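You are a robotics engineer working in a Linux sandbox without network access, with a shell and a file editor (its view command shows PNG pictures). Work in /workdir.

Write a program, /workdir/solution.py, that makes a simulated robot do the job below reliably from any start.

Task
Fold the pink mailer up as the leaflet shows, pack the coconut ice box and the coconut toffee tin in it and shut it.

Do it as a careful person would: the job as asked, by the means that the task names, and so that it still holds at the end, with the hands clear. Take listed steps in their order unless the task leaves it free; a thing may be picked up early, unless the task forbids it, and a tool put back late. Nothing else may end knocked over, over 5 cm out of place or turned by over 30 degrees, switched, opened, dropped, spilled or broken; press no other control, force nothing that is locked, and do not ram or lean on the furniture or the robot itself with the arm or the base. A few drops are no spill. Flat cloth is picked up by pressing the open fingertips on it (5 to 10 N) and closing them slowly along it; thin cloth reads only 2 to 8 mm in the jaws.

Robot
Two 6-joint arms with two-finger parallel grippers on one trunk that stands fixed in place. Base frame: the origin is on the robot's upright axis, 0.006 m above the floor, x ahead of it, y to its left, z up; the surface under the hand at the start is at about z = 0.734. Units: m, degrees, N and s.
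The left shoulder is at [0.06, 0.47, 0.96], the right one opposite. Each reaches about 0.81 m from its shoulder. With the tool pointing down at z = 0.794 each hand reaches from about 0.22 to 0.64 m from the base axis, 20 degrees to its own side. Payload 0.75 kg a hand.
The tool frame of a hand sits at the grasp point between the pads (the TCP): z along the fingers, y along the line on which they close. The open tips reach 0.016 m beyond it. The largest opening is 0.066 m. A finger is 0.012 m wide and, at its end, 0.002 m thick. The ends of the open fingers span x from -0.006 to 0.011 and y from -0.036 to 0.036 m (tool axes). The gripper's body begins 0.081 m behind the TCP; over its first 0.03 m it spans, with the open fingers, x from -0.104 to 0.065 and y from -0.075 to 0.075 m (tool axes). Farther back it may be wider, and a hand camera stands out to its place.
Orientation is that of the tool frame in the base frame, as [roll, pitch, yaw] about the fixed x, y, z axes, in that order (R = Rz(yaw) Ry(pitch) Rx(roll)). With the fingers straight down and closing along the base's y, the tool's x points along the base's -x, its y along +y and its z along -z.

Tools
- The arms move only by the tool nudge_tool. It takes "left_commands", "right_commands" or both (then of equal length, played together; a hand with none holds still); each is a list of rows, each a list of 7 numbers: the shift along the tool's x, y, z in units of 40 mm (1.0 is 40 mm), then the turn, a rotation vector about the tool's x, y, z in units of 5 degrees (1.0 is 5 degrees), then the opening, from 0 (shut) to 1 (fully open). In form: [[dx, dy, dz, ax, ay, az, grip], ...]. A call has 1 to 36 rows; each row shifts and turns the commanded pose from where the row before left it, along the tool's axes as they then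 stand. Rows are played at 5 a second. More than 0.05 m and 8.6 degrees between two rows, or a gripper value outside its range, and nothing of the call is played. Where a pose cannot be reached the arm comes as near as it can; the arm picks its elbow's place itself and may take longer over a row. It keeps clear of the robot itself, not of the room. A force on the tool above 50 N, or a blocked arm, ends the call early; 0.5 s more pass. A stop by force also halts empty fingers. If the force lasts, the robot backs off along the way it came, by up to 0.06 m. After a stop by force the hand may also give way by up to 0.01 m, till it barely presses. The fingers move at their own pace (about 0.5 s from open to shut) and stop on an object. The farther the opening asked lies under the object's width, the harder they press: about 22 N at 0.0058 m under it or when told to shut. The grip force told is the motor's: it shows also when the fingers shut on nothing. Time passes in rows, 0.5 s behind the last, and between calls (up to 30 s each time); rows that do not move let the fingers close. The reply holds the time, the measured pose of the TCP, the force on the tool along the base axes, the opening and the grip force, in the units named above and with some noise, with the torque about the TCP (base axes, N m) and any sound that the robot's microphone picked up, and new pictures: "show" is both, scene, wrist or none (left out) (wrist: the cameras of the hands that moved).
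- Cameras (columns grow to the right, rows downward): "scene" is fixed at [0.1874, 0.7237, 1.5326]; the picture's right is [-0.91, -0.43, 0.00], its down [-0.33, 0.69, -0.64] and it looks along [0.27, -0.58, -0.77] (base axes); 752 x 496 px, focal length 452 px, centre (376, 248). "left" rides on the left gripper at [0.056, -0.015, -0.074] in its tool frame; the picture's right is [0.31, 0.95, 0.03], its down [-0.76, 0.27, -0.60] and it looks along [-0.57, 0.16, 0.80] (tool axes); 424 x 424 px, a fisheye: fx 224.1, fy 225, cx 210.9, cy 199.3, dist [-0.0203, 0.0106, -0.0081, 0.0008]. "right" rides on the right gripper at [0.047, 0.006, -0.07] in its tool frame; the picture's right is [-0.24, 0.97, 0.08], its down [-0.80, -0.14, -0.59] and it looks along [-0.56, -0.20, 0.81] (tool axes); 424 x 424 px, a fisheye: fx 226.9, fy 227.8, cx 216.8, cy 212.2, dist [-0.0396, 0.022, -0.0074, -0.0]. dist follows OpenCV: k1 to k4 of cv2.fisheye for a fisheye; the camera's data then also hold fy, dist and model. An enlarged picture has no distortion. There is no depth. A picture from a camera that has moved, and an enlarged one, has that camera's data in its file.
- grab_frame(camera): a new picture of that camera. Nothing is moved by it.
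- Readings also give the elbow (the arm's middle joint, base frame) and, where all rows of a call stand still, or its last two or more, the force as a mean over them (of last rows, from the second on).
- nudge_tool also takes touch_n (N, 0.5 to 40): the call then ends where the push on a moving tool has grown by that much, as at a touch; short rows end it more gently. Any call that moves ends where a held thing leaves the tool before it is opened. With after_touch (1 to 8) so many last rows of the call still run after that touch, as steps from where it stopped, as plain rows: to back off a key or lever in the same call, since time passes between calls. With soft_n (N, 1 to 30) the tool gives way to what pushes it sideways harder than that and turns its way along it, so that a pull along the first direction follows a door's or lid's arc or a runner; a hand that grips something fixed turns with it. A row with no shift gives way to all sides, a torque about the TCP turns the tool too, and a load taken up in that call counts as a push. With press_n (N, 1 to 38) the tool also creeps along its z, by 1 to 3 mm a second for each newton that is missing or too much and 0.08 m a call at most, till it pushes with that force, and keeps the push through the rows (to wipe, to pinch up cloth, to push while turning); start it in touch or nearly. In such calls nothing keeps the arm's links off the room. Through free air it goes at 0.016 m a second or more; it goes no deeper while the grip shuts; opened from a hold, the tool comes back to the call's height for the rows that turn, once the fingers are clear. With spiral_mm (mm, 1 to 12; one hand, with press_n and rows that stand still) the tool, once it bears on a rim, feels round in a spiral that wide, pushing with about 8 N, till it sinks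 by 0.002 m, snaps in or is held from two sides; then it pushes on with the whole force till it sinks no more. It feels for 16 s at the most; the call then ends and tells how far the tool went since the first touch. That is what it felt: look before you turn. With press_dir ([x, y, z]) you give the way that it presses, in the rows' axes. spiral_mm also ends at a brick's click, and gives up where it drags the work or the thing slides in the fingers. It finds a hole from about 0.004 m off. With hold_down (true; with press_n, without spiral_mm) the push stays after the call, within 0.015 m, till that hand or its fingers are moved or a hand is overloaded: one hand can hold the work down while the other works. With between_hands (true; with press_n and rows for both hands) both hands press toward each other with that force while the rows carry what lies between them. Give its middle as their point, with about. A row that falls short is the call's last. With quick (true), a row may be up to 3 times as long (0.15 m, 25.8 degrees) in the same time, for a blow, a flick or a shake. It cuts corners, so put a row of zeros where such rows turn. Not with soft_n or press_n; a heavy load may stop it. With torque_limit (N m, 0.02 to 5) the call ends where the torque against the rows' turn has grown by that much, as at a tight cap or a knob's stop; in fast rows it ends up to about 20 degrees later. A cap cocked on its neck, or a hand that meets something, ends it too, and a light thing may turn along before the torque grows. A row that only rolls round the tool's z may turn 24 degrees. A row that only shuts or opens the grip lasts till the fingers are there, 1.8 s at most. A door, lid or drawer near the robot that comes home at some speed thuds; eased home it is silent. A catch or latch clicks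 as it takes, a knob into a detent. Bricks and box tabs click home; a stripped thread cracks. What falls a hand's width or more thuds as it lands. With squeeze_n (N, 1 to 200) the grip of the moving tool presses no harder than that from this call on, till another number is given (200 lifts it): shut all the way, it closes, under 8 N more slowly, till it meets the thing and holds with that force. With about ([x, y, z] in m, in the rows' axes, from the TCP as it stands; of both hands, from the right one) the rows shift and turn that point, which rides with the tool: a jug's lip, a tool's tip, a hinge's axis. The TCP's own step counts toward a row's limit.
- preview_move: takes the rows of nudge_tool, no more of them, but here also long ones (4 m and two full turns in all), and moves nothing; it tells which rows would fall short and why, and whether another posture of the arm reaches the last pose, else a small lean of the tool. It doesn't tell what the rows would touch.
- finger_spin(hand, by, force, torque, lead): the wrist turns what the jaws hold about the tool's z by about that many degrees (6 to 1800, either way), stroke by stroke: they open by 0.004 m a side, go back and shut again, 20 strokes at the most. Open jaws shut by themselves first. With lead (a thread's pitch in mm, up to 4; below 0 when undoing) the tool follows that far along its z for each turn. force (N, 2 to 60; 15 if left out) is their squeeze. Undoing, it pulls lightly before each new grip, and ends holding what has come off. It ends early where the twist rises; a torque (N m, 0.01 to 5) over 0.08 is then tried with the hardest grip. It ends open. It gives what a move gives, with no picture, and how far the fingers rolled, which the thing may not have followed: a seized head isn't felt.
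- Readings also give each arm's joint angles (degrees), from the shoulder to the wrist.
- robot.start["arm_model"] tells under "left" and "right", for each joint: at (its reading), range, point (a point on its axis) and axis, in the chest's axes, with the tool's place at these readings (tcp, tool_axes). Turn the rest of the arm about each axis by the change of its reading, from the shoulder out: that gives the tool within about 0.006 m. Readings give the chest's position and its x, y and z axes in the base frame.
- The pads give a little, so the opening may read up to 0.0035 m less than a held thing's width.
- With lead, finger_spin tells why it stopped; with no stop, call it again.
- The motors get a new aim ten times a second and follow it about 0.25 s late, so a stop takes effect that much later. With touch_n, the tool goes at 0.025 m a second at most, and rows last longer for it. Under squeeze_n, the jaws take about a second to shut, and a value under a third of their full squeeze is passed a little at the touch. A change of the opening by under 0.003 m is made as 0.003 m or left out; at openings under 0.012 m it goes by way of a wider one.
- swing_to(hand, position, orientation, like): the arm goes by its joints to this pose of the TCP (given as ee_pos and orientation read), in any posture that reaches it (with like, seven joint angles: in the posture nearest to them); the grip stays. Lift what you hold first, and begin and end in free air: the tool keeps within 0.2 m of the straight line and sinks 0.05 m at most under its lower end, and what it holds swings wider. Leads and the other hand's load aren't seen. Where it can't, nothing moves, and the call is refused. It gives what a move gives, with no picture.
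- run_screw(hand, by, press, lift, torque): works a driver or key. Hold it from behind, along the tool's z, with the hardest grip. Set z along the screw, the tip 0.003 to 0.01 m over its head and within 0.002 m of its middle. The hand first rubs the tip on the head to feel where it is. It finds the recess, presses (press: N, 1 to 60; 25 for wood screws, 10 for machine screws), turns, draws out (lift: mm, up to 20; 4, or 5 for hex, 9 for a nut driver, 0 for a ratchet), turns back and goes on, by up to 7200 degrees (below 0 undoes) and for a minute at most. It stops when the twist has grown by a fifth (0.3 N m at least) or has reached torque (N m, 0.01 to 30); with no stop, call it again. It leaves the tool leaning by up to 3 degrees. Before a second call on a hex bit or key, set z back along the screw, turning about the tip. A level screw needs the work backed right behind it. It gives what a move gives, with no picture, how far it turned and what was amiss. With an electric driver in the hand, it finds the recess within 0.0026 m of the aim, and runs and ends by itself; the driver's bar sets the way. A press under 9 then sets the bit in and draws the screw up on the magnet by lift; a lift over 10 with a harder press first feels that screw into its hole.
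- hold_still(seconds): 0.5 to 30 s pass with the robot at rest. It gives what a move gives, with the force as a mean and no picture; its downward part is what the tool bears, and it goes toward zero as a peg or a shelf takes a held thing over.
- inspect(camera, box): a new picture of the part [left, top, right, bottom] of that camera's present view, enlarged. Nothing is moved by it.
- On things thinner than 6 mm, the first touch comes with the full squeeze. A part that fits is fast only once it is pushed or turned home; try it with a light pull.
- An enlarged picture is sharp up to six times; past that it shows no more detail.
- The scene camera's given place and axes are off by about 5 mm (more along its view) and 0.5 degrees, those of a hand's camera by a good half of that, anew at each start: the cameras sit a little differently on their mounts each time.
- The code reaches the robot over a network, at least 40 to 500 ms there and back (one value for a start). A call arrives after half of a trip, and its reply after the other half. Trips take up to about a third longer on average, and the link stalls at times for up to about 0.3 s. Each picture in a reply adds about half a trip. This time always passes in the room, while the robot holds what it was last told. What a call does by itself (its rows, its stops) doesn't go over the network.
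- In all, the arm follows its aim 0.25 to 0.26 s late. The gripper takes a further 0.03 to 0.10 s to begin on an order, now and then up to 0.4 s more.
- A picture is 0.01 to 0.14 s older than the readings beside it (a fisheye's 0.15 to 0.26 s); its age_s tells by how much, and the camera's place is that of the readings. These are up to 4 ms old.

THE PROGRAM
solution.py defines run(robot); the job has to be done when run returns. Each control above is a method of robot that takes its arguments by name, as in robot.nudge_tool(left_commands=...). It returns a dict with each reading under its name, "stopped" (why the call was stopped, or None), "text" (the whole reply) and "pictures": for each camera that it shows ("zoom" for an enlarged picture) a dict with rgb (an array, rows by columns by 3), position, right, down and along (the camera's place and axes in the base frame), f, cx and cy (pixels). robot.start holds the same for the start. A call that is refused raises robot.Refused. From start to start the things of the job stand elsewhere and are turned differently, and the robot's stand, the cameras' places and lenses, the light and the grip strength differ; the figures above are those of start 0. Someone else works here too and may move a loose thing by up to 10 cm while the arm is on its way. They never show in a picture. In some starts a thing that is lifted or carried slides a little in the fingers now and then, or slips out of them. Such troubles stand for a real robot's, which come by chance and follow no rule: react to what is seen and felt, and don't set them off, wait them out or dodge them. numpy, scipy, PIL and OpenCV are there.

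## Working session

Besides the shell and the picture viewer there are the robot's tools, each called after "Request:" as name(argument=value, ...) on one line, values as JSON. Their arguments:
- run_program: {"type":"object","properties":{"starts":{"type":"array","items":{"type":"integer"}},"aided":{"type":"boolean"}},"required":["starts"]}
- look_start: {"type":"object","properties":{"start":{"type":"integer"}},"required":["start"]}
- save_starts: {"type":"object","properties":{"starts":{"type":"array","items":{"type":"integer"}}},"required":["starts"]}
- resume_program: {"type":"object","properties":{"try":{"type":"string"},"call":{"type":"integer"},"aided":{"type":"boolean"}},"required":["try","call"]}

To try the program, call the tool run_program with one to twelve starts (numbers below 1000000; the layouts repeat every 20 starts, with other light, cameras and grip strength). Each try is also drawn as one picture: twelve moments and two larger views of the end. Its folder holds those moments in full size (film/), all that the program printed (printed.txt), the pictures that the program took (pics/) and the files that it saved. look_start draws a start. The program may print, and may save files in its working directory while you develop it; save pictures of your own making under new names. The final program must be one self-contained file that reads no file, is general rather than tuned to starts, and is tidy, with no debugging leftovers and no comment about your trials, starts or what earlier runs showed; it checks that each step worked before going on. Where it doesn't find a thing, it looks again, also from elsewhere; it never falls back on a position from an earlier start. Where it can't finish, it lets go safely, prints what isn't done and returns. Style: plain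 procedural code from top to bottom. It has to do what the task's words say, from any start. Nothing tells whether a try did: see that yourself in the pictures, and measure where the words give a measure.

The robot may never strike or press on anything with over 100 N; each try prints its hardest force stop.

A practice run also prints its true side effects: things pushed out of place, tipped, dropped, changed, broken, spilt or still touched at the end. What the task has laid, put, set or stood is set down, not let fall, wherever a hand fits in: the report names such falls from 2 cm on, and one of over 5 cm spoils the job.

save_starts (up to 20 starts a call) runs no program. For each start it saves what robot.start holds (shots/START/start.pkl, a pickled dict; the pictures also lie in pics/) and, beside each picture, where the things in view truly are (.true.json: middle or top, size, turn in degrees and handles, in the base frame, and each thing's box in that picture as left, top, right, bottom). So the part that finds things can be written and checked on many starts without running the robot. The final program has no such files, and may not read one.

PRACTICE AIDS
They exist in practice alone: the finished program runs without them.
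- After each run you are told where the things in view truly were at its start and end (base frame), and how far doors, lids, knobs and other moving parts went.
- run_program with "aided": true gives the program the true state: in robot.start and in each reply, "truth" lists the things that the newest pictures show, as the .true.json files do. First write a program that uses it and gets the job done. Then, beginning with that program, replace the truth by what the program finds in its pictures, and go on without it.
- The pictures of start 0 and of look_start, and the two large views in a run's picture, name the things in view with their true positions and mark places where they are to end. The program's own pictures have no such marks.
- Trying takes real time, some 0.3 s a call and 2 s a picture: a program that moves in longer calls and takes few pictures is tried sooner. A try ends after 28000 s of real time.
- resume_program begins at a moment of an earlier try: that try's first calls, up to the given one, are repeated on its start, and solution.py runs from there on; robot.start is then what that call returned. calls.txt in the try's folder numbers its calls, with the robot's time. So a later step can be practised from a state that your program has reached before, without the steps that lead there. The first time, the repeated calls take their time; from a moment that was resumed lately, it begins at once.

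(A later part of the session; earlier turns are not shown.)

```bash
cd /workdir && cat src/60_fold.py src/65_pack.py
```

```text
# ---------------------------------------------------------------- moving the mailer

def mailer_at(x, y, turn):
    return level_pose((x, y, world['mailer'][2, 3], turn))


def outside(name, points):
    """How far points are outside the rectangle round a thing, seen from above."""
    frame = inv(level_pose((*world[name]['top'], world[name]['turn'])))
    return (np.abs(apply(frame, points)) - apply(frame, world[name]['outline']).max(0))[..., :2].max(-1)


def free_place(x, y, turn, least_x):
    """The pose nearest to this one that the mailer can slide to without meeting the tray."""
    rim = folded(world['folds'])[:, 0]
    rim, options = rim[rim[:, 2] < 30], []
    for dx in np.linspace(0, least_x - x, 4):
        for dy in range(0, 137, 8):
            goal = mailer_at(x + dx, y + dy, turn)
            way = [blend(world['mailer'], goal, share) for share in (0.4, 0.7, 1)]
            space = min(outside('tray', apply(m, rim)).min() for m in way)
            options.append((np.hypot(2 * dx, dy) + 30 * max(6 - space, 0), goal))
    return min(options, key=lambda option: option[0])[1]


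def route_to(goal, waypoint, parts=4):
    """The way of a hand that holds the mailer at this waypoint and slides it to the goal."""
    return [(inv(world['mailer']) @ blend(world['mailer'], goal, k / parts) @ waypoint[0], waypoint[1])
            for k in range(1, parts + 1)]


def carry(goal, *hands):
    parts = int(distance_to(goal) / 8) + 1
    play({hand: [line_path(hand, [waypoint], 40)[-1] for waypoint in route_to(goal, here(hand), parts)]
          for hand in hands})
    world['mailer'] = goal


def slot_grip(way, tilt, aside=0.0, gap=58.0, z=0.0):
    """A corner of each fingertip in one of the floor's two left slots."""
    return at((0, 77.3 - 4 * way + aside, 2.2 + z), lean(90 * way, tilt, 180), gap)


def shift_blank(goal, aside):
    options = [(way, tilt) for tilt in (35, 42) for way in (1, -1)]
    way, tilt = min(options, key=lambda option: round(best_posture(
        'left', [slot_grip(*option, z=50), slot_grip(*option), *route_to(goal, slot_grip(*option))])[1]))
    grip = slot_grip(way, tilt, aside)
    approach('left', shifted(grip, z=50), grip, *route_to(goal, grip))
    move('left', shifted(grip, z=12))
    move('left', shifted(grip, z=1), step=3)
    rows = pressing('left', (0, 0, -3), grip[1], 2)
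    play({'left': rows + [(rows[-1][0], gap) for gap in (52, 46, 40, 29, 29)]})
    move('left', shifted(opened(grip, 29), z=6), step=2)
    if arms['left']['width'] > 32:
        carry(goal, 'left')
    move('left', shifted(opened(grip, 50), z=6), shifted(opened(grip, 50), z=6), shifted(grip, z=50))


# ---------------------------------------------------------------- folding

def pin(z):
    turn = max(5 - heading(world['mailer']), 0)
    return at((0, -140, BOARD + z), lean(turn - 90, 33, turn + 180), 56)


def pin_blank():
    """The right hand presses the right outer wall on the table."""
    approach('right', shifted(pin(90), v=-40), pin(0))
    move('right', pin(16), step=25)
    move('right', pin(0), step=4)
    play({'right': pressing('right', (0, 0, -9), 56)})


def unpin_blank():
    move('right', pin(2), pin(20), step=6)
    move('right', opened(shifted(pin(90), v=-80), JAW), step=25)


def ear_edge(end, angle, depth):
    point = on('left back ear', (82 * ENDS[end], 132.5 - depth, 0), {'left back ear': angle})
    return at(point, lean(90, 15, 90), JAW, 1)


def ear_grip(end, wall, ear, gap=0.0, v=106):
    flat = at((86, v, BOARD / 2), lean(64, 90, 64), gap)
    return ended(end, carried(flat, 'left back ear', {'back': wall, 'left back ear': ear}))


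def lift_ear(end):
    """A fingertip feels for the table, presses on the ear's cut edge and drags it upright."""
    start = ear_edge(end, 0, -7)
    approach('left', shifted(start, v=50, z=80), start, ear_edge(end, 90, 6))
    move('left', shifted(start, z=12), step=25)
    move('left', shifted(start, z=-4), step=3)
    table = missed('left', start)[2]
    move('left', shifted(start, z=table + 0.8), shifted(ear_edge(end, 0, 5), z=table + 0.8), step=3)
    move('left', *[ear_edge(end, angle, 6) for angle in range(10, 91, 10)], step=4)
    move('left', ear_edge(end, 70, -10), ear_edge(end, 45, -25), ear_edge(end, 45, -70), step=20)


def wall_flip(end):
    return [ear_grip(end, wall, np.interp(wall, (0, 40, 90, 125, 152), (55, 40, 0, -18, -41)))
            for wall in range(0, 161, 10)]


def grip_ear(end, wall, ear, *then):
    before = ear_grip(end, wall, ear, 44, 150)
    approach('left', shifted(before, v=50, z=50), before, *then)
    move('left', before, ear_grip(end, wall, ear, 44), ear_grip(end, wall, ear))
    check(arms['left']['width'] > 1, 'the ear is not in the jaws')


def raise_wall(end, wall, ear):
    """Take the wall by its ear and fold it far enough over for it to spring back upright."""
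    over = wall_flip(end)
    rest = over[int(max(wall + 5, 0) // 10):]
    grip_ear(end, wall, ear + 5, *rest[::3])
    move('left', *rest, step=6)
    wait(12)
    move('left', *over[:8:-1], step=6)
    check(arms['left']['width'] > 1, 'the ear slipped out of the jaws')


def release_ear(end):
    out = ear_grip(end, 90, 0, 30, 170)
    move('left', ear_grip(end, 90, 0, 30), out, opened(shifted(out, v=20, z=60), JAW), step=20)


def wall_grip(side, gap=0.0, back=0.0):
    axes = lean(90, 30, 180)
    return sided(side, at((-56.5, 38, 45) - back * axes[:, 2], axes, gap))


def grip_front_wall(side):
    approach(side, shifted(wall_grip(side, 50, 90), v=40 * SIDES[side]), wall_grip(side))
    move(side, wall_grip(side, 50, 35), step=25)
    move(side, wall_grip(side, 50), wall_grip(side), step=10)


def release_front_wall(side):
    move(side, wall_grip(side, 30), wall_grip(side, 30, 40), shifted(wall_grip(side, JAW, 90), v=60 * SIDES[side]),
         step=25)


def ear_push(side, end, angle):
    """One fingertip on the outside of a standing ear; at the front the other finger backs the wall."""
    ear = 'left ' + end + ' ear'
    if end == 'back':
        u = np.interp(angle, (-10, 70, 168), (85, 99, 86))      # rising, it keeps the ear's corner off the floor
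        return sided(side, at(on(ear, (u, 118, -3), {end: 88, ear: angle}), lean(110, 57, -70)))
    point = on(ear, (-83, 120, 0), {end: 90, ear: angle})
    behind = np.interp(angle, (100, 135), (73, 58.5))
    return sided(side, at(point, lean(90, 55, 0), max(behind + point[0], 0), 1))


def fold_ear(side, end, angle):
    sweep = [ear_push(side, end, a) for a in np.linspace(-30, angle, 12)]
    start, out = shifted(sweep[0], u=28 * ENDS[end]), 70 * SIDES[side]
    approach(side, shifted(start, v=out, z=30), *sweep[::4])
    move(side, start, step=25)
    move(side, *sweep, step=7)
    wait(5)
    short = norm(missed(side, sweep[-1]))
    move(side, *sweep[:7:-1], shifted(sweep[8], u=8 * ENDS[end], v=out, z=50), step=12)
    check(short < 14, 'the ear jammed')


def square_back_wall(side):
    """Folding its ears leans the back wall outward; a push behind the lid's wing stands it up again."""
    push, out = sided(side, at((72, 105, 120), lean(110, 57, -70))), 50 * SIDES[side]
    behind = shifted(push, u=88, z=-12)
    approach(side, shifted(push, u=-30, v=out), shifted(behind, v=out), behind, push)
    move(side, shifted(behind, v=out), behind, step=25)
    move(side, push, push, push, push, step=8)
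    move(side, shifted(push, u=12), shifted(push, u=12, v=out), shifted(push, u=-50, v=1.4 * out), step=20)


def tilted(side, waypoint, angle):
    """A waypoint taken along as this side of the mailer is tipped up."""
    s = SIDES[side]
    return pose((0, -214 * s, 0), rot((s, 0, 0), angle)) @ pose((0, 214 * s, 0)) @ waypoint[0], waypoint[1]


def side_axes(outward, forward):
    return rot((0, -1, 0), forward) @ lean(90, outward, 90)


def side_edge(side, angle):
    edge = on('left inner', (0, 214.3, 0), {'left outer': angle})
    return sided(side, at(edge + (0, 1, -np.interp(angle, (65, 90), (26, 19))), side_axes(24, 0)))


def side_push(side, roll, radius, outward, forward):
    """One fingertip on the inner wall, the other finger behind the outer wall."""
    top = min(0.8 * roll, 90)
    point = on('left inner', (0, 153.3 + radius, 0), {'left outer': 90, 'left top': top, 'left inner': roll - top})
    across, up = 86.5 - point[1], 65 - point[2]
    gap = across / cos(outward) if outward > 0 else across * cos(outward) - min(up, 25) * sin(outward)
    return sided(side, at(point, side_axes(outward, forward), gap, -1))


def side_roll(side):
    return [side_push(side, *key) for key in ((115, 50, 10, 22), (135, 54, 0, 26), (148, 57, -8, 26),
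                                              (157, 57, -11, 26))]


def side_pinch(side, v, z, outward, gap=0.0):
    return sided(side, at((0, v, z), side_axes(outward, 26), gap))


def raise_side(side, goal):
    """The other hand tips the mailer, so that a finger gets under the walls; they are to be rolled at `goal`."""
    other, s = OTHER[side], SIDES[side]
    rise = [side_edge(side, angle) for angle in (40, 52, 65, 78, 90)]
    later = [route_to(goal, waypoint)[-1] for waypoint in (rise[-1], *side_roll(side))]
    approach(side, shifted(rise[0], v=60 * s, z=30), *rise, *later)
    move(other, tilted(side, wall_grip(other), 11), step=6)
    move(side, shifted(rise[0], v=35 * s, z=-14), shifted(rise[0], v=22 * s, z=-14))
    play({other: line_path(other, [wall_grip(other)], 3.4), side: line_path(side, rise[:1], 2.6)})
    move(side, *rise[1:], step=8)


def bend_side(side):
    """Push the upright inner wall over until it lies level."""
    move(side, side_push(side, 30, 44, 22, 6), opened(side_push(side, 60, 46, 19, 12), JAW),
         opened(side_push(side, 90, 47, 16, 18), JAW), step=6)


def regain_side(side):
    """Gather a side that has sprung half open: one finger stands it upright, then the other comes down on it."""
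    upright = sided(side, at((0, 84, 52), side_axes(36, 14), 60, 1))
    behind = shifted(upright, v=66 * SIDES[side], z=-14)
    approach(side, shifted(behind, z=70), behind, upright, *side_roll(side))
    move(side, behind)
    move(side, upright, side_push(side, 95, 32, 20, 18), step=6)


def roll_side(side):
    """Roll the inner wall over the ears and down, and draw its tabs into the floor's slots."""
    roll, clicks = side_roll(side), world['clicks']
    move(side, opened(roll[0], 62), *roll[1:], step=4)
    for _ in range(4):
        high = np.clip(missed(side, roll[3])[2], 0, 9)
        home = side_pinch(side, 82, 16 + high, -11)
        move(side, shifted(roll[3], z=high), home, step=4)
        if arms[side]['width'] < 15:
            break
        move(side, roll[3], roll[2], roll[2], roll[3], step=4)      # the tabs stick on the floor: hold it deeper
    wring = [side_pinch(side, *key) for key in ((80.5, 22, 0), (83, 19, -10), (87.5, 15, -18))]
    for _ in range(4):
        if world['clicks'] > clicks or not 6 < arms[side]['width'] < 25:
            break
        move(side, opened(here(side), arms[side]['width'] + 5), opened(wring[0], 15), wring[0], wring[0])
        move(side, *wring[1:], wring[2])            # the turning jaws draw the inner wall down
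    out = opened(home, 35)
    move(side, opened(home, 22), out, shifted(out, u=-25, v=-8 * SIDES[side], z=80), step=12)


def seat_side(side):
    top = sided(side, at((0, 78, 67), lean(180, 22, 0)))
    move(side, shifted(top, u=-25, v=20 * SIDES[side], z=35), shifted(top, z=10))
    move(side, top, step=3)
    play({side: pressing(side, (0, 0, -29), 0, 6)})
    move(side, top, shifted(top, z=20), shifted(top, u=-30, v=100 * SIDES[side], z=60))


# ---------------------------------------------------------------- packing

def packing_route(name, toward, tilt):
    """Waypoints from the grip on a sweet, round the lid's wing, to its place on the mailer's floor."""
    sweet, into_mailer = world[name], inv(world['mailer'])
    top = apply(into_mailer, sweet['top'])
    grip = at(top - (0, 0, 10), lean(toward, tilt, toward - 90))
    s = 1 if name == 'ice box' else -1
    outer_edge = sum(world[each]['width'] for each in SWEETS) / 2 + 7
    slant = 0.7 * outer_edge - 28                   # keeps the outer finger off the side wall
    point = (2, outer_edge - sweet['width'], BOARD) + rot((1, 0, 0), slant) @ (0, sweet['width'] / 2, 9)
    point[1] *= s
    level, slanted = [side_axes(angle, min(abs(tilt), 28)) @ rot_z(0 if tilt > 0 else 180) for angle in (0, -slant * s)]
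    clear = np.array([0.6 * top[0], min(top[1], -290), 68])
    return [grip, shifted(grip, z=30), shifted(grip, *0.5 * (clear - top)[:2], 45), at(clear, lean(0, 0, 150)),
            at((-20, -230, 60), level), at((-20, -150, 60), level), at((-20, -150, 110), level),
            at((-20, 12 * s, 110), level), at((0, 18 * s, 80), level), at(point + (0, -s, 14), slanted),
            at(point, slanted)]


def choose_grip(name):
    """The least awkward way to take a sweet: how awkward, the azimuth that the wrist leans toward, and its tilt."""
    sweet, options = world[name], []
    other = world[SWEETS[1 - SWEETS.index(name)]]
    rim = folded(world['folds'])[:, 0]
    lid = apply(world['mailer'], rim[rim[:, 2] > 70][::2])
    turn = sweet['turn'] - heading(world['mailer'])
    for tilt in (-16, 28, 40):
        placing = best_posture('right', packing_route(name, 0, tilt)[4:])[1]
        for toward in range(0, 360, 30) if name == 'toffee tin' else (turn, turn + 180):
            route = packing_route(name, toward, tilt)
            fingers = apply(world['mailer'] @ route[0][0], [(3, 36, TIP), (3, -36, TIP)])
            space = norm(other['outline'][:, None, :2] - fingers[:, :2], axis=2).min()
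            taking = best_posture('right', [shifted(route[0], z=70), *route[:5]], lid)[1]
            options.append((taking + placing + 0.08 * abs(tilt) + 0.5 * max(22 - space, 0), toward, tilt))
    return min(options)


def hover_over(name):
    """Bring the right hand over a sweet and measure the sweet from there; gives the route for packing it."""
    for _ in range(4):
        _, toward, tilt = choose_grip(name)
        route, expected = packing_route(name, toward, tilt), world[name]
        approach('right', shifted(route[0], z=165), *route[:5])
        move('right', shifted(opened(route[0], JAW), z=70), step=25)
        on_tray = outside('tray', expected['top']) < 0
        near = np.r_[expected['top'][:2], world['mailer'][2, 3] + SWEET_HEIGHT + on_tray * TRAY_FLOOR]
        sweet = find_thing(hand_picture('right'), name, near, 110)
        check(sweet, f'the {name} is no longer where it was')
        world[name], turned = sweet, (sweet['turn'] - expected['turn'] + 90) % 180 - 90
        if norm(sweet['top'] - near) < 20 and abs(turned) < 10:
            return packing_route(name, toward + turned, tilt)
        move('right', shifted(here('right'), z=95), step=25)
    raise RuntimeError(f'the {name} does not stay in place')


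def grip_sweet(name, route):
    wide = opened(route[0], min(world[name]['width'] + 12, JAW))
    move('right', shifted(wide, z=22))
    move('right', wide, step=5)
    check(missed('right', wide)[2] < 5, f'a finger landed on the {name}')
    move('right', route[0], route[0], squeeze_n=12)
    move('right', route[1], step=8)
    check(abs(arms['right']['width'] - world[name]['width']) < 7, f'the {name} is not in the jaws')


def loosen():
    loose = opened(here('right'), arms['right']['width'] + 8)
    move('right', loose, loose, loose)
    return loose


def lower_sweet(name, route):
    """Lower a sweet from above the mailer onto its floor."""
    for attempt in range(3):
        check(glance('right'), 'the mailer is no longer where it was')
        move('right', *route[8:10], step=8)
        if norm(missed('right', route[9])) < 6:
            move('right', route[10], step=3)
            if missed('right', route[10])[2] < 6 + 3 * attempt:
                return
        move('right', route[9], route[8], route[7], step=8)
    raise RuntimeError(f'the {name} does not reach the floor')


def move_sweet(name):
    """Carry a sweet into the mailer; it is taken back if the way is blocked."""
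    route = hover_over(name)
    grip_sweet(name, route)
    try:
        for first, last in ((2, 6), (6, 8)):
            move('right', *route[first:last], step=18)
            check(norm(missed('right', route[last - 1])) < 12, f'the {name} met something on its way')
            check(arms['right']['width'] > 30, f'the {name} slipped out of the jaws')
        lower_sweet(name, route)
    except RuntimeError:
        if arms['right']['width'] > 30:
            nearest = min(range(1, 9), key=lambda k: norm(missed('right', route[k])))
            move('right', *route[nearest:0:-1])
            move('right', route[0], step=4)
            loosen()
        raise
    loose = loosen()
    world[name]['top'] = apply(world['mailer'], loose[0][:3, 3])
    move('right', shifted(loose, v=-0.2 * loose[0][1, 3], z=25), step=8)
    move('right', *[opened(waypoint, loose[1]) for waypoint in route[-3:-5:-1]], step=12)
    move('right', shifted(opened(here('right'), JAW), u=-20, v=-100, z=40), step=25, squeeze_n=200)
```

```bash
cd /workdir && cat src/70_shut.py src/80_job.py src/dev.py; cat S T P b.sh
```

```text
# ---------------------------------------------------------------- shutting

def tuck_grip(side, angle, gap=0.0, v=46):
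    flat = at((256, v, BOARD / 2), lean(90, 90, 90), gap)
    return sided(side, carried(flat, 'tuck', {'back': 89, 'tuck': angle}))


def crease_tuck(side):
    bend = [tuck_grip(side, angle) for angle in (0, 20, 40, 60, 80, 100, 118)]
    approach(side, tuck_grip(side, 0, 50, 150), *bend)
    move(side, tuck_grip(side, 0, 50, 80), step=25)
    move(side, tuck_grip(side, 0, 50), bend[0], step=10)
    move(side, *bend, step=6)
    move(side, *bend[:3:-1], tuck_grip(side, 62), step=6)
    move(side, tuck_grip(side, 62, 20), tuck_grip(side, 62, 20), tuck_grip(side, 62, 20, 170), step=20)


def wing_push(side, angle):
    """One fingertip on the outside of the wing, the other finger behind the lid."""
    point = on('left wing', (173, 116, 0), {'back': 90, 'left wing': angle})
    behind = np.interp(angle, (118, 145), (78, 58.5))
    return sided(side, at(point, lean(90, 80, 0), max(behind - point[0], 0), -1))


def fold_wing(side, angle):
    sweep = [wing_push(side, a) for a in np.linspace(-20, angle, 12)]
    start, out = shifted(sweep[0], u=25), 80 * SIDES[side]
    approach(side, shifted(start, v=out, z=20), *sweep[::4])
    move(side, start, step=25)
    move(side, *sweep[:6], step=7)
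    move(side, *sweep[6:], step=7)
    wait(5)
    move(side, *sweep[:6:-1], shifted(sweep[7], u=8, v=out, z=20), step=12)


def wall_top(side, z=67):
    return sided(side, at((0, 81, z), side_axes(38, 0)))


def pin_box(side):
    approach(side, shifted(wall_top(side, 110), v=70 * SIDES[side]), wall_top(side))
    move(side, wall_top(side, 77))
    move(side, wall_top(side, 66), step=3)
    play({side: pressing(side, (0, 0, -10), 0)})


def unpin_box(side):
    move(side, wall_top(side), wall_top(side, 80), shifted(wall_top(side, 120), v=90 * SIDES[side]))


def roof(lid, tuck, reach, forward, slack=0.0):
    """One fingertip on the outside of the tuck flap, the other finger on the back of the lid."""
    point = on('tuck', (229.7 + reach, 0, 0), {'back': 90, 'lid': lid, 'tuck': tuck})
    gap = (reach * sin(tuck) + 1.5 - 1.5 * cos(tuck)) / cos(lid - forward)
    return at(point, lean(180, forward, 0), gap + slack, -1)


def lid_top(lid, forward):
    return at(on('lid', (202, 0, 0), {'back': 90, 'lid': lid}), lean(180, forward, 0), JAW, 1)


def shut_lid(hand, lid):
    """Pinch the tuck flap toward the lid, lead it in behind the front wall and press the lid home."""
    down = [roof(lid, tuck, reach, 0.55 * lid, slack) for tuck, reach, slack in
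            ((40, 52, 30), (70, 44, 23), (90, 42, 22), (108, 42, 20), (108, 42, 2))]
    over = [roof(*key) for key in ((10, 108, 41, 5), (20, 109, 40, 10), (30, 110, 38, 16, -2), (40, 112, 37, 22, -4),
                                   (55, 116, 35, 33, -6), (68, 114, 33, 40, -6)) if key[0] > lid]
    home = [lid_top(70, 25), lid_top(80, 25), lid_top(91, 20)]
    approach(hand, shifted(down[0], u=-30, v=110 * SIDES[hand], z=25), *down, *over, *home)
    move(hand, shifted(down[0], z=15), step=25)
    move(hand, *down, step=7)
    move(hand, *over[:-1], step=7)
    move(hand, over[-1], step=5)
    check(missed(hand, over[-1])[2] < 8, 'the tuck flap does not go in')
    move(hand, *home, step=5)
    play({hand: pressing(hand, (0, 0, -10), JAW)})
    wait(10)
    move(hand, home[-1], shifted(home[-1], z=15), step=3)
    move(hand, shifted(home[-1], z=70), shifted(home[-1], v=150 * SIDES[hand], z=90), step=25)


# ---------------------------------------------------------------- holding the mailer

def let_go(hand):
    hold, arms[hand]['hold'] = arms[hand]['hold'], None
    if hold == 'blank':
        unpin_blank()
    elif hold == 'front wall':
        release_front_wall(hand)
    elif hold == 'side wall':
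        unpin_box(hand)


def hold_blank(*loose):
    """The right hand holds the mailer down; gives the folds as the left camera then sees them."""
    before = world['mailer']
    if not arms['right']['hold']:
        pin_blank()
        arms['right']['hold'] = 'blank'
    folds = look('left', *loose)
    check(distance_to(before) < 22, 'the mailer has moved')
    return folds


def hold_front_wall(side):
    other = OTHER[side]
    if arms[side]['hold'] != 'front wall':
        if arms[other]['hold'] == 'front wall':
            let_go(other)
        look(side)
        grip_front_wall(side)
        arms[side]['hold'] = 'front wall'
        let_go(other)
    check(1 < arms[side]['width'] < 4.5, 'the front wall is not in the jaws')


def slide_to(side, *place):
    """Slide the mailer by its front wall to where the hands can do the next step, and keep hold of it."""
    hold_front_wall(side)
    goal = free_place(*place)
    if distance_to(goal) > 8:
        carry(goal, side)
        hold_front_wall(side)


# ---------------------------------------------------------------- the steps of the job

def find_tray():
    locate('tray')
    park('right')


def lay_out_blank():
    look('left')
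    farthest = world.setdefault('free up to', apply(world['mailer'], RIM)[..., 0].max())
    goal = free_place(np.clip(farthest - 310, 298, 350), 110, -3, 295)
    for aside in (0, -2, 2, 0, -3.5, 3.5):
        if distance_to(goal) < 25:
            return
        shift_blank(goal, aside)
        look('left')
    check(distance_to(goal) < 25, 'the flat mailer does not come along')


def stand_wall(end):
    ear = 'left ' + end + ' ear'
    for _ in range(6):
        folds = look('left', end, ear)
        world['folds'].update({name: folds[name] * (abs(folds[name]) > 8) for name in (end, ear)})
        if folds[end] > 70:
            world['folds'].update({end: 88, ear: 0})
            return
        if not arms['right']['hold']:
            if not any(world['folds'].values()):
                lay_out_blank()
            folds = hold_blank(end, ear)
        if folds[end] + folds[ear] < 28:
            lift_ear(end)
            world['folds'][ear] = 42
        else:
            raise_wall(end, world['folds'][end], folds[ear])
            world['folds'].update({end: 88, ear: 0})
            release_ear(end)
    raise RuntimeError(f'the {end} wall does not stand')


def make_room_in_front():
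    """Draw the mailer away from the robot by the back wall's ear."""
    let_go('right')
    goal = free_place(425, 100, -17, 395)
    for _ in range(4):
        folds = look('left', 'left back ear')
        if distance_to(goal) < 24:
            return
        grip = ear_grip('back', 90, 0)
        grip_ear('back', folds['back'], folds['left back ear'], *route_to(goal, grip))
        move('left', grip)
        carry(goal, 'left')
        release_ear('back')
    raise RuntimeError('the mailer does not come along')


def turn_in_ear(side, end):
    ear = side + ' ' + end + ' ear'
    if side == 'right':
        slide_to('left', 385, 70, 4, 362)
    else:
        if not arms['right']['hold'] or end == 'front':
            slide_to('left', 392, 70, 2, 372)
            let_go('left')
            look('left')
        hold_blank()
    if side == 'right':
        look('right', ear)
    fold_ear(side, end, 168 if end == 'back' else 160)
    world['folds'][ear] = 92
    check(look(side, ear)[ear] > 70, f'the {ear} sprang back')


def straighten_back_wall():
    hold_front_wall('left')
    square_back_wall('right')
    check(look('right')['back'] > 78, 'the back wall leans outward')


def lock_side(side):
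    panels = outer, top, inner = [side + ' ' + name for name in ('outer', 'top', 'inner')]
    for _ in range(4):
        hold_front_wall(OTHER[side])
        folds = look(side, *panels)
        if folds[outer] > 78:
            return
        if folds[top] + folds[inner] < 55:
            world['folds'].update(zip(panels, (84, 9, 7)))
            goal = free_place(385, 60, 3, 350)
            raise_side(side, goal)
            if distance_to(goal) > 25:
                carry(goal, *HANDS)
                glance(side)
            bend_side(side)
        else:
            regain_side(side)
        world['folds'].update(zip(panels, (90, 85, 95)))
        roll_side(side)
    raise RuntimeError(f'the {side} wall springs open')


def press_side_home(side):
    hold_front_wall(OTHER[side])
    seat_side(side)
    check(look(side, side + ' outer')[side + ' outer'] > 82, f'the {side} wall sprang open')


def stand_by_tray():
    slide_to('right', 345, 52, 5, 325)
    let_go('right')
    park('left')


def is_packed(name):
    return np.all(np.abs(apply(inv(world['mailer']), world[name]['outline'])[:, :2]) < (59, 78))


def pack(name):
    look('right')
    park('right')
    for thing in ('tray', *SWEETS[SWEETS.index(name):][::-1]):
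        locate(thing)
    if not is_packed(name):
        move_sweet(name)
        look('right')
        locate(name)
    check(is_packed(name), f'the {name} is not in the mailer')


def bend_tuck():
    slide_to('left', 390, 80, 5, 360)
    if look('right', 'tuck')['tuck'] < 40:
        crease_tuck('right')
    world['folds']['tuck'] = 58
    check(look('right', 'tuck')['tuck'] > 40, 'the tuck flap sprang back')


def turn_in_wing(side):
    wing = side + ' wing'
    hold_front_wall(OTHER[side])
    look(side, wing)
    fold_wing(side, 164)
    world['folds'][wing] = 90
    check(look(side, wing, view=FROM_FRONT)[wing] > 77, f'the {wing} sprang back')


def shut_mailer():
    let_go('right')
    look('right', 'lid', 'tuck')
    pin_box('right')
    arms['right']['hold'] = 'side wall'
    lid = look('left', 'lid', 'tuck', view=FROM_SIDE if 'lid' in world['folds'] else FROM_ABOVE)['lid']
    shut_lid('left', np.clip(lid, 0, 50) * (lid > 10))
    world['folds'].update(lid=90, tuck=90)
    let_go('right')
    for hand in HANDS:
        folds = look(hand, 'lid', 'tuck', view=FROM_SIDE)
        check(folds['back'] + folds['lid'] > 175 and folds['tuck'] > 70, 'the lid is ajar')


STEPS = (('find the mailer', calibrate),
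         ('find the tray', find_tray),
         ('stand the back wall up', stand_wall, 'back'),
         ('make room for the front wall', make_room_in_front),
         ('stand the front wall up', stand_wall, 'front'),
         ('fold the left front ear in', turn_in_ear, 'left', 'front'),
         ('fold the left back ear in', turn_in_ear, 'left', 'back'),
         ('fold the right front ear in', turn_in_ear, 'right', 'front'),
         ('fold the right back ear in', turn_in_ear, 'right', 'back'),
         ('straighten the back wall', straighten_back_wall),
         ('fold the right walls', lock_side, 'right'),
         ('press the right walls home', press_side_home, 'right'),
         ('fold the left walls', lock_side, 'left'),
         ('press the left walls home', press_side_home, 'left'),
         ('set the mailer ready for packing', stand_by_tray),
         ('pack the coconut ice box', pack, 'ice box'),
         ('pack the coconut toffee tin', pack, 'toffee tin'),
         ('fold the tuck flap', bend_tuck),
         ('fold the right wing in', turn_in_wing, 'right'),
         ('fold the left wing in', turn_in_wing, 'left'),
         ('shut the lid', shut_mailer))


def carry_out(title, step, *arguments):
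    """Do a step; after a mishap both hands let go and it is begun anew. Tells whether it got done."""
    for _ in range(4):
        try:
            step(*arguments)
            return True
        except (RuntimeError, world['robot'].Refused) as trouble:
            print(f'Trouble at "{title}": {trouble}.')
            for hand in sorted(HANDS, key=lambda hand: arms[hand]['hold'] is not None):
                withdraw(hand)
    return False


def start_up(robot):
    world.update(robot=robot, folds={}, clicks=0)
    for hand in HANDS:
        arms[hand] = make_arm(robot.start, hand)
        arms[hand]['camera'] = inv(read_pose(robot.start, hand)) @ told_camera(robot.start['pictures'][hand])
    take_readings(robot.start)
    for hand in HANDS:
        swing(hand, PARK)


def run(robot):
    done = 0
    try:
        start_up(robot)
        while done < len(STEPS) and carry_out(*STEPS[done]):
            done += 1
        for hand in HANDS:
            park(hand)
    except (RuntimeError, robot.Refused) as trouble:
        print(f'Stopped: {trouble}.')
    if done < len(STEPS):
        print('Not done: ' + '; '.join(step[0] for step in STEPS[done:]) + '.')
    else:
        print('The mailer is folded, packed and shut.')
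# ======== dev only
import pickle, time, copy, glob, types, traceback, os
np.set_printoptions(precision=1,suppress=True,linewidth=220)
DEV=dict(n=0,tag='',tr={},log=None)
def log(*a):
    if DEV['log'] is None: print(*a)
    else: print(*a,file=DEV['log'],flush=True)
NAMES={'front wall':'front','back wall':'back','tuck flap':'tuck','lid':'lid'}
for _s in SIDES: NAMES.update({_s+' outer wall':_s+' outer',_s+' inner wall':_s+' inner',_s+' wall top':_s+' top',_s+' lid wing':_s+' wing',_s+' front ear':_s+' front ear',_s+' back ear':_s+' back ear'})
def short(n): return n if ' ' not in n else ''.join(w[0] for w in n.split()).upper()
def fmt(f): return ' '.join(f'{short(k)}={f[k]:.0f}' for k in PANELS if k in f and abs(f[k])>.4)
def note_truth(r):
    if 'truth' not in r: return
    t={x['name'].replace('pink mailer ',''):x for x in r['truth']};DEV['fresh']=list(t);DEV.setdefault('things',{}).update(t)
    f={NAMES[k]:v['now'] for k,v in t.items() if k in NAMES};DEV['tr'].update(f);m=t.get('pink mailer')
    if m: DEV['M']=pose(1000*np.array(m['centre'])-[0,0,1.5],rot_z(m['yaw']+90))
    s=f"{m and (m['centre'],m['yaw']+90,m['tilt'])} {fmt(f)}"
    if s!=DEV.get('last'): log('      T',DEV['n'],s)
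    DEV['last']=s
def tipat(hand,finger=0,plan=False):
    a=arms[hand];X=forward(a,a['q'])[0] if plan else true_tool(hand)
    return apply(inv(world['mailer'])@X,(3,finger*a['width']/2,TIP))
def snap():
    if DEV['log']: pickle.dump((arms,{a:b for a,b in world.items() if a not in('robot','scene')},{a:b for a,b in world.get('scene',{}).items() if np.size(b)<20},DEV['tr'],DEV.get('M')),open(f"st/{DEV['n']}.pkl",'wb'))
def wrap(robot):
    DEV['log']=open('log.txt','w');os.makedirs('st',exist_ok=True)
    def mk(name):
        def f(**k):
            if name not in('nudge_tool','swing_to'): snap()
            r=getattr(robot,name)(**k);DEV['n']+=1
            if name in('grab_frame','inspect'):
                note_truth(r);snap()
                if 'heard' in r['text']: log('   !',DEV['n'],name,re.findall('heard.*',r['text']))
            elif name!='preview_move':
                extra=[l for l in r['text'].split('\n') if not l.startswith(('left_','right_','clock','chest','left joints','right joints','stops so far'))]
                if extra and name=='nudge_tool' or r['stopped'] or 'heard' in r['text']: log('   !',DEV['n'],str(extra)[:230])
            return r
        return f
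    return types.SimpleNamespace(start=robot.start,Refused=robot.Refused,**{n:mk(n) for n in('nudge_tool','swing_to','grab_frame','inspect','hold_still','preview_move')})
def resume(robot,run,n):
    r=wrap(robot);d=glob.glob(f'/workdir/runs/{run}*')[0]
    a,w,sc,DEV['tr'],DEV['M']=pickle.load(open(f'{d}/st/{n}.pkl','rb'));arms.update(a);world.update(w,robot=r,scene=sc);DEV['n']=n
    return r
_play=play
def play(paths,**o):
    snap()
    try: _play(paths,**o)
    finally:
      r=world['reply']
      for h in paths:
        if 'mailer' in world and not DEV.get('quiet'): log(DEV['n'],f"{r['clock']:.0f}s",[f.name for f in traceback.extract_stack() if f.name not in('play','move')][-1],h[0],tipat(h,plan=True),'err',tipat(h)-tipat(h,plan=True),'F',(world['mailer'][:3,:3].T@r[h+'_contact_force']).round().astype(int),f"w{arms[h]['width']:.1f}",arms[h]['read'].round().astype(int))
    who=[f.name for f in traceback.extract_stack() if f.name not in('play','move')][-1]
    if who in SHOTS: h=list(paths)[-1];shot(tipat(h),250)
def shot(p=(0,0,30),size=260):
    c=world['scene'];p=p if world['mailer'][0,3] else (400,100,0);X=apply(inv(told_camera(c))@world['mailer'],p);u,v=np.clip(project(c,X),0,(752,496));s=size/X[2]*c['f']/2
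    return world['robot'].inspect(camera='scene',box=[float(x) for x in(max(0,u-s*1.5),max(0,v-s),min(752,u+s*1.5),min(496,v+s))])['pictures']['zoom']
_run,_hp,_co,_tm,_ft,_gl,_wait=run,hand_picture,carry_out,track_mailer,find_thing,glance,wait
SHOTS={'bend_side','regain_side','roll_side','shut_lid','hover_over','loosen'}
def main(robot):
    world['scene']=robot.start['pictures']['scene'];_run(wrap(robot))
def from_step(robot,r,n,first,last=99):
    resume(robot,r,n)
    for s in STEPS[first:last]:
        if not carry_out(*s): break
def run(robot):
    try: main(robot)
    except Exception as e: log('ABORT',repr(e),[(f.name,f.lineno) for f in traceback.extract_tb(e.__traceback__)][-5:]);shot()
def carry_out(title,step,*a):
    def f(*a):
        snap();log('STEP',[s[0] for s in STEPS].index(title),'at',DEV['n'],title)
        try: step(*a)
        except Exception as e: log('TROUBLE',DEV['n'],repr(e),[f.name for f in traceback.extract_tb(e.__traceback__)][1:5]);shot((0,0,60),400);raise
        if step is calibrate:
            for x in arms.values(): log('  cal',len(x['views']),x['zero'],x['mount'])
            if 'M' in DEV: world['M0']=world['mailer']@inv(DEV['M'])
            log('CAL',twist(DEV.get('M',np.eye(4)),world['mailer']),round(solve_calibration(),2))
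    return _co(title,f,*a)
def wait(s):
    _wait(s)
    if s>=5: shot((0,0,60),330)
def off(m): return twist(world['M0']@DEV['M'],m)[[0,1,5]] if 'M0' in world else ''
def track_mailer(p,m,f,loose):
    o=_tm(p,m,f,loose)
    if DEV['log']: log('LOOK',DEV['n'],np.r_[o[0][:2,3],heading(o[0])],'moved',twist(m,o[0])[[0,1,5]],'off',off(o[0]),o[2],round(o[3],2),' '.join(f'{short(k)}={o[1][k]:.0f}' for k in {'back',*loose}))
    return o
def glance(h):
    m=world['mailer'];shot();r=_gl(h);log('GLANCE',DEV['n'],r,'before',off(m),'after',off(world['mailer']),'moved',twist(m,world['mailer'])[[0,1,5]]);return r
def find_thing(p,n,*a):
    r=_ft(p,n,*a)
    if DEV['log']: log('FIND',DEV['n'],n,r and f"{r['top']} in mailer {apply(inv(world['mailer']),r['top'])[:2]} turn {(r['turn']-heading(world['mailer'])+90)%180-90:.0f} w {r['width']:.1f} q {r['shown']:.2f}")
    return r
def hand_picture(hand):
    p=_hp(hand);os.makedirs('hp',exist_ok=True);fresh=DEV.get('fresh',[]);who=[f.name for f in traceback.extract_stack()]
    pickle.dump(dict(pic={k:v for k,v in p.items() if k not in('maps','votes','usable','light')},hand=hand,who=who[-7:],things=DEV.get('things'),fresh=fresh,tr=DEV['tr'],M=DEV.get('M'),tool={h:true_tool(h) for h in HANDS},width={h:arms[h]['width'] for h in HANDS},world={a:b for a,b in world.items() if a not in('robot','scene','reply')},panels=()),open(f"hp/{DEV['n']:03d}.pkl",'wb'))
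    return p
#!/bin/bash
# S run: troubles and key lines of each start of a run
cd /workdir; for d in runs/$1*; do echo "== $d $(grep -h ^CAL $d/log.txt | awk '{print $NF}')"; grep -hE "TROUBLE|ABORT|^ +!" $d/log.txt | grep -v "left the tool" | cut -c1-190; done
#!/usr/bin/env python3
# T start from to [run]: compact log; truth lines show only what changed
import sys,glob,re
a=sys.argv;d=sorted(glob.glob(f'/workdir/runs/{a[4] if len(a)>4 else ""}*_start{a[1]}'))[-1];lo,hi=int(a[2]),int(a[3]);n=0;st={};pose=None
import os;only=os.environ.get('O')
for l in open(d+'/log.txt'):
    l=re.sub(r'\s+',' ',l).replace('[ ','[').replace(' ]',']').strip();m=re.match(r'(?:T |! |LOOK |FIND |STEP \d+ at )?(\d+) ',l)
    if m: n=int(m.group(1))
    if l.startswith('T '):
        p=re.search(r'\(\[(.*?)\], (.*?), (.*?)\)',l);o=''
        if p:
            q=[round(1000*float(x)) for x in p.group(1).split(',')][:2]+[round(float(p.group(2))),round(float(p.group(3)))]
            if pose is None or max(abs(x-y) for x,y in zip(q,pose))>1: o=f'@{q[0]},{q[1]},{q[2]}'+(f' tilt{q[3]}' if q[3] else '');pose=q
        for k,v in re.findall(r'(\w+)=(-?\d+)',l):
            if abs(st.get(k,0)-int(v))>2: o+=f' {k}={v}';st[k]=int(v)
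        l=f'  T{n} {o}' if o else ''
    elif l.startswith('LOOK') and not os.environ.get('K'): l=''
    else:
        m=re.match(r'(\d+) \d+s (\w+) (\w) \[(.*?)\] err \[(.*?)\] F \[(.*?)\] (w\S+) (.*)',l)
        if m:
            f=lambda s:' '.join(str(round(float(x))) for x in s.split());big=max(abs(float(x)) for x in m.group(5).split())>3.5
            l=f'{m.group(1)} {m.group(2)} {m.group(3)} [{f(m.group(4))}] e[{f(m.group(5))}] F[{m.group(6)}] {m.group(7)}'+(' '+m.group(8) if os.environ.get('J') else '')
            if only and not big: l=''
    if l and lo<=n<=hi: print(l[:170])
#!/bin/bash
# P run_start from to [cols width kind]: montage of the pictures taken in calls from..to
cd /workdir; python3 - "$@" <<'E'
import sys,glob,re;sys.path.insert(0,'my');from mm import montage
a=sys.argv;d=glob.glob('runs/'+a[1])[0];kind=a[6] if len(a)>6 else 'zoom'
calls=[int(re.match(r'\s*(\d+)',l).group(1)) for l in open(d+'/calls.txt') if re.search('inspect|grab_frame',l)]
f=sorted(x for x in glob.glob(d+'/pics/*.png') if not x.split('/')[-1].startswith('000'));calls=calls[-len(f):]
s=[(c,x) for c,x in zip(calls,f) if int(a[2])<=c<=int(a[3]) and re.search(kind,x.split('/')[-1])];print([c for c,x in s])
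montage([x for c,x in s],'my/a.png',int(a[4]) if len(a)>4 else 4,int(a[5]) if len(a)>5 else 380)
E
#!/bin/bash
# build a dev solution from src/[0-9]*.py + dev + experiment files
cd /workdir; cat src/[0-9]*.py src/dev.py $(for x in "$@"; do echo src/$x.py; done) > solution.py; python3 -m py_compile solution.py
```

```bash
cd /workdir && K=1 ./T 20 100 200 046 | head -120
```

```text
100 grip_ear l [86 98 21] e[2 -1 0] F[-2 3 2] w1.9
102 raise_wall l [35 100 28] e[4 1 4] F[4 1 1] w4.1
  T104  back=147 LBE=-37 RBE=-25
105 raise_wall l [56 106 31] e[2 0 1] F[-2 -1 4] w1.9
106 release_ear l [56 190 91] e[-2 0 -2] F[4 0 -4] w66.0
  T111 @330,113,-4 back=87 RBE=-12
LOOK 111 [335.3 111.4 -4.9] moved [2. 0.6 -0.5] off [-0.4 0.9 -0.7] 225 0.99 back=86 LBE=2
STEP 3 at 111 make room for the front wall
112 unpin_blank r [0 -140 23] e[-2 -2 -2] F[0 2 -4] w55.2
113 unpin_blank r [0 -220 93] e[0 1 0] F[3 3 -3] w66.0
LOOK 116 [334.7 111.2 -4.8] moved [-0.7 -0.2 0.] off [-1.1 0.6 -0.7] 218 0.98 back=86 LBE=1
120 grip_ear l [58 106 31] e[2 -1 1] F[-4 0 5] w1.9
121 make_room_in_front l [56 106 31] e[0 -1 2] F[3 0 -5] w1.9
122 carry l [168 88 31] e[-2 -1 1] F[-6 0 3] w1.9
123 release_ear l [56 190 91] e[1 -1 1] F[7 1 -3] w65.8
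  T126 @409,120,-28 LBE=5
LOOK 126 [413.9 117. -28.6] moved [-11.1 17. -11.6] off [-0.8 -0.4 -0.5] 220 0.99 back=86 LBE=6
128 grip_ear l [56 106 31] e[1 -2 -1] F[7 2 0] w1.9
129 make_room_in_front l [56 106 31] e[1 -1 2] F[-6 0 4] w1.9
130 carry l [52 106 31] e[1 0 2] F[6 1 -3] w1.9
131 release_ear l [56 190 91] e[-3 -2 -2] F[0 0 -3] w65.8
  T134 @413,121,-28
LOOK 134 [417.9 118.6 -28.5] moved [-7.1 18.6 -11.5] off [-0.9 0.2 -0.3] 222 0.99 back=86 LBE=6
136 grip_ear l [56 106 31] e[-1 -1 1] F[7 3 -1] w1.9
137 make_room_in_front l [56 106 31] e[2 -1 5] F[-6 -1 5] w1.9
138 carry l [49 102 31] e[2 0 4] F[7 2 -2] w1.9
139 release_ear l [56 190 91] e[2 2 2] F[7 3 -2] w65.8
  T142 @414,119,-28
LOOK 142 [418.7 116.7 -28.7] moved [-6.3 16.7 -11.7] off [-1. 0.3 -0.6] 220 0.98 back=86 LBE=6
144 grip_ear l [56 106 31] e[1 1 2] F[0 1 1] w1.9
145 make_room_in_front l [56 106 31] e[1 0 5] F[-6 -1 5] w1.9
146 carry l [47 104 31] e[2 1 4] F[6 2 -2] w1.9
147 release_ear l [56 190 91] e[0 1 1] F[6 1 -4] w65.5
TROUBLE 147 RuntimeError('the mailer does not come along') ['make_room_in_front']
149 withdraw l [56 191 95] e[0 1 -1] F[5 2 -3] w65.5
150 withdraw l [56 250 124] e[0 1 0] F[-6 -3 1] w65.5
151 withdraw l [56 250 220] e[0 1 0] F[0 0 -2] w65.5
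154 withdraw r [-42 -231 97] e[1 0 1] F[-1 1 -2] w66.0
155 withdraw r [-28 -264 151] e[0 1 -1] F[2 5 -2] w66.0
156 withdraw r [-28 -264 215] e[1 -1 0] F[-1 1 -3] w66.0
STEP 3 at 158 make room for the front wall
LOOK 161 [418.9 115.5 -28.6] moved [-6.1 15.5 -11.6] off [-0.8 0.1 -0.4] 221 0.99 back=86 LBE=6
163 grip_ear l [56 106 31] e[0 -3 2] F[8 3 0] w1.9
164 make_room_in_front l [56 106 31] e[0 -2 5] F[-3 -2 4] w1.9
165 carry l [47 105 31] e[1 0 4] F[6 3 -2] w1.9
166 release_ear l [56 190 91] e[0 0 -1] F[4 0 -4] w66.0
LOOK 169 [418.7 116.7 -27.4] moved [-6.3 16.7 -10.4] off [-1.1 -0.6 -0.3] 224 0.99 back=86 LBE=7
171 grip_ear l [56 106 31] e[1 1 -1] F[2 1 1] w1.9
172 make_room_in_front l [56 106 31] e[0 1 1] F[-7 -2 4] w1.9
173 carry l [50 102 31] e[1 2 1] F[6 3 -4] w1.9
174 release_ear l [56 190 91] e[0 1 0] F[6 2 -2] w66.0
  T177 @414,117,-26
LOOK 177 [418.9 113.6 -26.6] moved [-6.1 13.6 -9.6] off [-0.9 -0.8 -0.5] 224 0.99 back=86 LBE=6
179 grip_ear l [56 106 31] e[0 -1 0] F[6 1 0] w1.9
180 make_room_in_front l [56 106 31] e[0 0 2] F[-7 -2 3] w1.9
181 carry l [50 105 31] e[1 1 2] F[6 3 -3] w1.9
182 release_ear l [56 190 91] e[-1 -2 -1] F[6 1 -3] w65.5
LOOK 185 [419.9 113.4 -25.7] moved [-5.1 13.4 -8.7] off [-0.9 0. -0.5] 222 0.98 back=86 LBE=7
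187 grip_ear l [55 106 31] e[0 -1 2] F[8 4 1] w1.9
188 make_room_in_front l [56 106 31] e[0 0 3] F[-7 -2 3] w1.9
189 carry l [50 103 31] e[1 1 2] F[6 2 -3] w1.9
190 release_ear l [56 190 91] e[-2 2 2] F[2 0 -3] w66.0
TROUBLE 190 RuntimeError('the mailer does not come along') ['make_room_in_front']
  T191 @416,115,-24
192 withdraw l [55 192 96] e[-1 2 2] F[7 2 -4] w66.0
193 withdraw l [54 250 125] e[0 2 -2] F[-6 -3 1] w66.0
194 withdraw l [54 250 220] e[0 1 1] F[1 1 -2] w66.0
STEP 3 at 198 make room for the front wall
```

```bash
cd /workdir && K=1 ./T 22 385 485 046 | head -120
```

```text
385 loosen r [2 33 17] e[0 1 2] F[0 -1 0] w52.0
  T386 @345,54,5
387 move_sweet r [2 27 42] e[2 0 3] F[3 8 -2] w52.0
388 move_sweet r [-20 12 110] e[1 2 2] F[4 8 -1] w52.0
389 move_sweet r [-40 -88 150] e[1 2 1] F[3 6 0] w65.9
LOOK 392 [352.3 54.2 4.9] moved [4.3 1.9 -0.4] off [1.3 2.3 0.2] 152 0.93 back=89
FIND 395 ice box [347.8 88.9 767.3] in mailer [-1.6 34.9] turn 7 w 41.5 q 0.88
STEP 16 at 395 pack the coconut toffee tin
LOOK 398 [352.3 54. 4.9] moved [-0.1 -0.3 -0.] off [1.2 2.1 0.2] 147 0.92 back=90
FIND 403 tray [589.7 -33.7 756.8] in mailer [229.1 -107.6] turn -75 w 159.5 q 0.98
FIND 406 toffee tin [614.6 -65.4 767.3] in mailer [251.2 -141.2] turn -5 w 57.0 q 1.00
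408 hover_over r [251 -141 82] e[1 1 2] F[3 2 3] w65.9
FIND 411 toffee tin [613.8 -66.5 767.3] in mailer [250.4 -142.3] turn -5 w 58.2 q 0.72
412 grip_sweet r [250 -142 34] e[0 0 1] F[3 1 2] w65.9
413 grip_sweet r [250 -142 12] e[0 0 0] F[-10 -6 2] w65.9
414 grip_sweet r [250 -142 12] e[1 0 0] F[-7 -4 1] w0.0
415 grip_sweet r [250 -142 42] e[1 0 6] F[8 5 -2] w0.0
TROUBLE 415 RuntimeError('the toffee tin is not in the jaws') ['pack', 'move_sweet', 'grip_sweet', 'check']
419 withdraw r [252 -142 52] e[0 -2 1] F[11 7 -1] w10.0
420 withdraw r [225 -158 109] e[2 0 3] F[8 5 -2] w10.0
421 withdraw r [225 -158 214] e[-2 2 -1] F[-7 -4 -1] w10.0
STEP 16 at 423 pack the coconut toffee tin
425 go_and_open r [-60 -135 180] e[0 0 -1] F[1 1 2] w65.9
LOOK 427 [352. 54.2 5.] moved [-0.3 0.3 0.1] off [0.9 2.3 0.3] 148 0.92 back=89
FIND 432 tray [589.8 -33.9 756.8] in mailer [229.3 -108.5] turn -75 w 158.9 q 0.99
FIND 435 toffee tin [577.9 -10.4 767.3] in mailer [219.5 -84.] turn -5 w 57.4 q 1.00
437 hover_over r [220 -84 82] e[0 3 2] F[3 1 1] w65.9
FIND 440 toffee tin [576.6 -10.9 767.3] in mailer [218.1 -84.4] turn -5 w 58.4 q 0.72
441 grip_sweet r [218 -84 34] e[-1 1 2] F[4 1 3] w65.9
442 grip_sweet r [218 -84 12] e[-1 0 2] F[-6 -3 2] w65.9
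443 grip_sweet r [218 -84 12] e[-1 2 2] F[-6 -3 4] w56.6
444 grip_sweet r [218 -84 42] e[-1 1 0] F[7 4 -4] w56.6
446 move_sweet r [-20 -150 60] e[-1 -3 -2] F[-3 -3 1] w56.6
447 move_sweet r [-20 -12 110] e[-1 -3 -1] F[-3 -8 -1] w56.6
GLANCE 450 True before [0.9 2.3 0.3] after [0.2 0.9 0.3] moved [-0.7 -1.4 -0.]
451 lower_sweet r [2 -24 32] e[-2 -1 -2] F[-3 -9 0] w56.6
452 lower_sweet r [2 -25 18] e[-1 -1 4] F[-4 -7 7] w56.5
453 loosen r [2 -25 18] e[-1 0 4] F[-2 -4 0] w64.6
  T454 @346,58,5
455 move_sweet r [2 -21 43] e[-1 0 0] F[0 -2 -3] w64.6
456 move_sweet r [-20 -12 110] e[0 0 1] F[0 -1 -3] w64.6
457 move_sweet r [-40 -112 150] e[2 3 3] F[3 6 -1] w64.6
LOOK 460 [353.4 58.3 4.6] moved [2.1 5.5 -0.4] off [1.3 2.4 -0.1] 144 0.91 back=90
FIND 463 toffee tin None
FIND 466 toffee tin None
FIND 469 toffee tin None
FIND 472 toffee tin None
FIND 475 toffee tin None
FIND 478 toffee tin None
TROUBLE 478 RuntimeError('the toffee tin is not to be seen') ['pack', 'locate']
STEP 16 at 483 pack the coconut toffee tin
```

```bash
cd /workdir && cat my/env.py my/v.py my/lk.py my/it.py && ./P 046_start22 458 467 3 424 right
```

```text
import glob,sys,json
for _f in sorted(glob.glob('/workdir/src/[0-9]*.py'))+['/workdir/src/dev.py']: exec(compile(open(_f).read(),_f,'exec'))
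sys.path.insert(0,'/workdir/my');from mm import montage
def load_start(i):
    s=pickle.load(open(f'/workdir/shots/{i}/start.pkl','rb'));T={}
    for c in ['scene','left','right']:
        for t in json.load(open(f'/workdir/shots/{i}/pics/000_{c}.true.json'))['things']: T[t['name']]=t
    return s,T
def load_pic(f):
    p=json.load(open(f[:-4]+'.json'));p['rgb']=cv2.imread(f)[:,:,::-1].copy();return p
def hp(pattern='*',who=None):
    for f in sorted(glob.glob(f'/workdir/runs/{pattern}/hp/*.pkl')):
        d=pickle.load(open(f,'rb'));d['name']=f.split('/')[-3].replace('start','')+'/'+f[-7:-4]
        if who is None or who in d['who']: yield d
exec(open('/workdir/my/env.py').read())
def dev(d,level=None):
    p=d['pic'];h=d['hand'];develop(p,inv(d['tool'][h])@p['pose'],d['width'][h],level);return p
def levels(run):
    import re
    st=run.split('start')[1];L={'left':[],'right':[]}
    for d in hp('*start'+st,'calibration_view'): L[d['hand']].append(dev(d)['pink_level'])
    return {h:np.median(v) for h,v in L.items()}
def overlay(p,m,f,txt='',zoom=2):
    im=cv2.resize(p['rgb'][:,:,::-1],None,fx=zoom,fy=zoom,interpolation=cv2.INTER_CUBIC)
    for c in cv2.findContours(np.uint8(p['usable']['teal']),0,1)[0]: cv2.polylines(im,[c*zoom],True,(255,120,0),1)
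    if m is not None:
        px,n=on_screen(p,apply(m,folded(f,*mailer_outline(p,m,f))));ds,fo=colour_edges(p,'pink',px,n,3)
        for q,dd,ff in zip(px,ds,fo): cv2.circle(im,tuple(np.int32((q+.5)*zoom*16-8).tolist()),20,(0,255,0) if ff and abs(dd)<1.2 else (0,255,255) if ff else (0,0,255),-1,16,4)
    cv2.putText(im,txt,(4,14*zoom),0,.5*zoom,(0,255,255),zoom);return im
import sys;sys.path.insert(0,'/workdir/my')
from v import *
ims=[]
for a in sys.argv[1:]:
    r,n,*loose=a.split(':');d=pickle.load(open(glob.glob(f'/workdir/runs/{r.replace("_","_start")}/hp/{int(n):03d}.pkl')[0],'rb'))
    p=dev(d,d['pic']['pink_level']);w=d['world'];world.update(w);L=[k for k in PANELS if short(k) in loose]
    m,f,c,s=track_mailer(p,w['mailer'],w['folds'],L)
    ims.append(overlay(p,m,f,f"{a} {c} {s:.2f} "+' '.join(f'{f[k]:.0f}' for k in L),1));print(a,c,round(s,2),off(m) if DEV.update(M=d['M']) or d['M'] is not None else '',[(short(k),round(f[k]),d['tr'].get(k)) for k in L])
while len(ims)%3: ims.append(ims[0]*0)
cv2.imwrite('my/a.png',np.vstack([np.hstack(ims[i:i+3]) for i in range(0,len(ims),3)]))
exec(open('/workdir/my/v.py').read())
TN={'ice box':'coconut ice box','toffee tin':'coconut toffee tin','tray':'black sweets tray'}
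for run in sys.argv[1:]:
  for d in hp(run,'pack'):
    p=dev(d);w=d['world'];o=d['name']+' '+d['who'][-2][-6:];t0=time.time()
    for n in SHAPES:
        if TN[n] not in d['things']: continue
        t=d['things'][TN[n]];M=w['M0']@level_pose([*1000*np.array(t['centre']),t['yaw']+90*(n=='tray')]);z=w['mailer'][2,3]
        r=find_thing(p,n,(450,-160,z+(12 if n=='tray' else 23)),260)
        o+=f' | {n[:4]} '+('-' if r is None else f"{(r['top']-M[:3,3])[:2]} {(r['turn']-heading(M)+90)%180-90 if n!='toffee tin' else 0:.0f} w{r['width']-1000*min(t['size'][:2]):.1f} q{r['shown']:.2f}")
    print(o.replace('  ',' '),f'{time.time()-t0:.1f}s')
[460, 463, 466]
```

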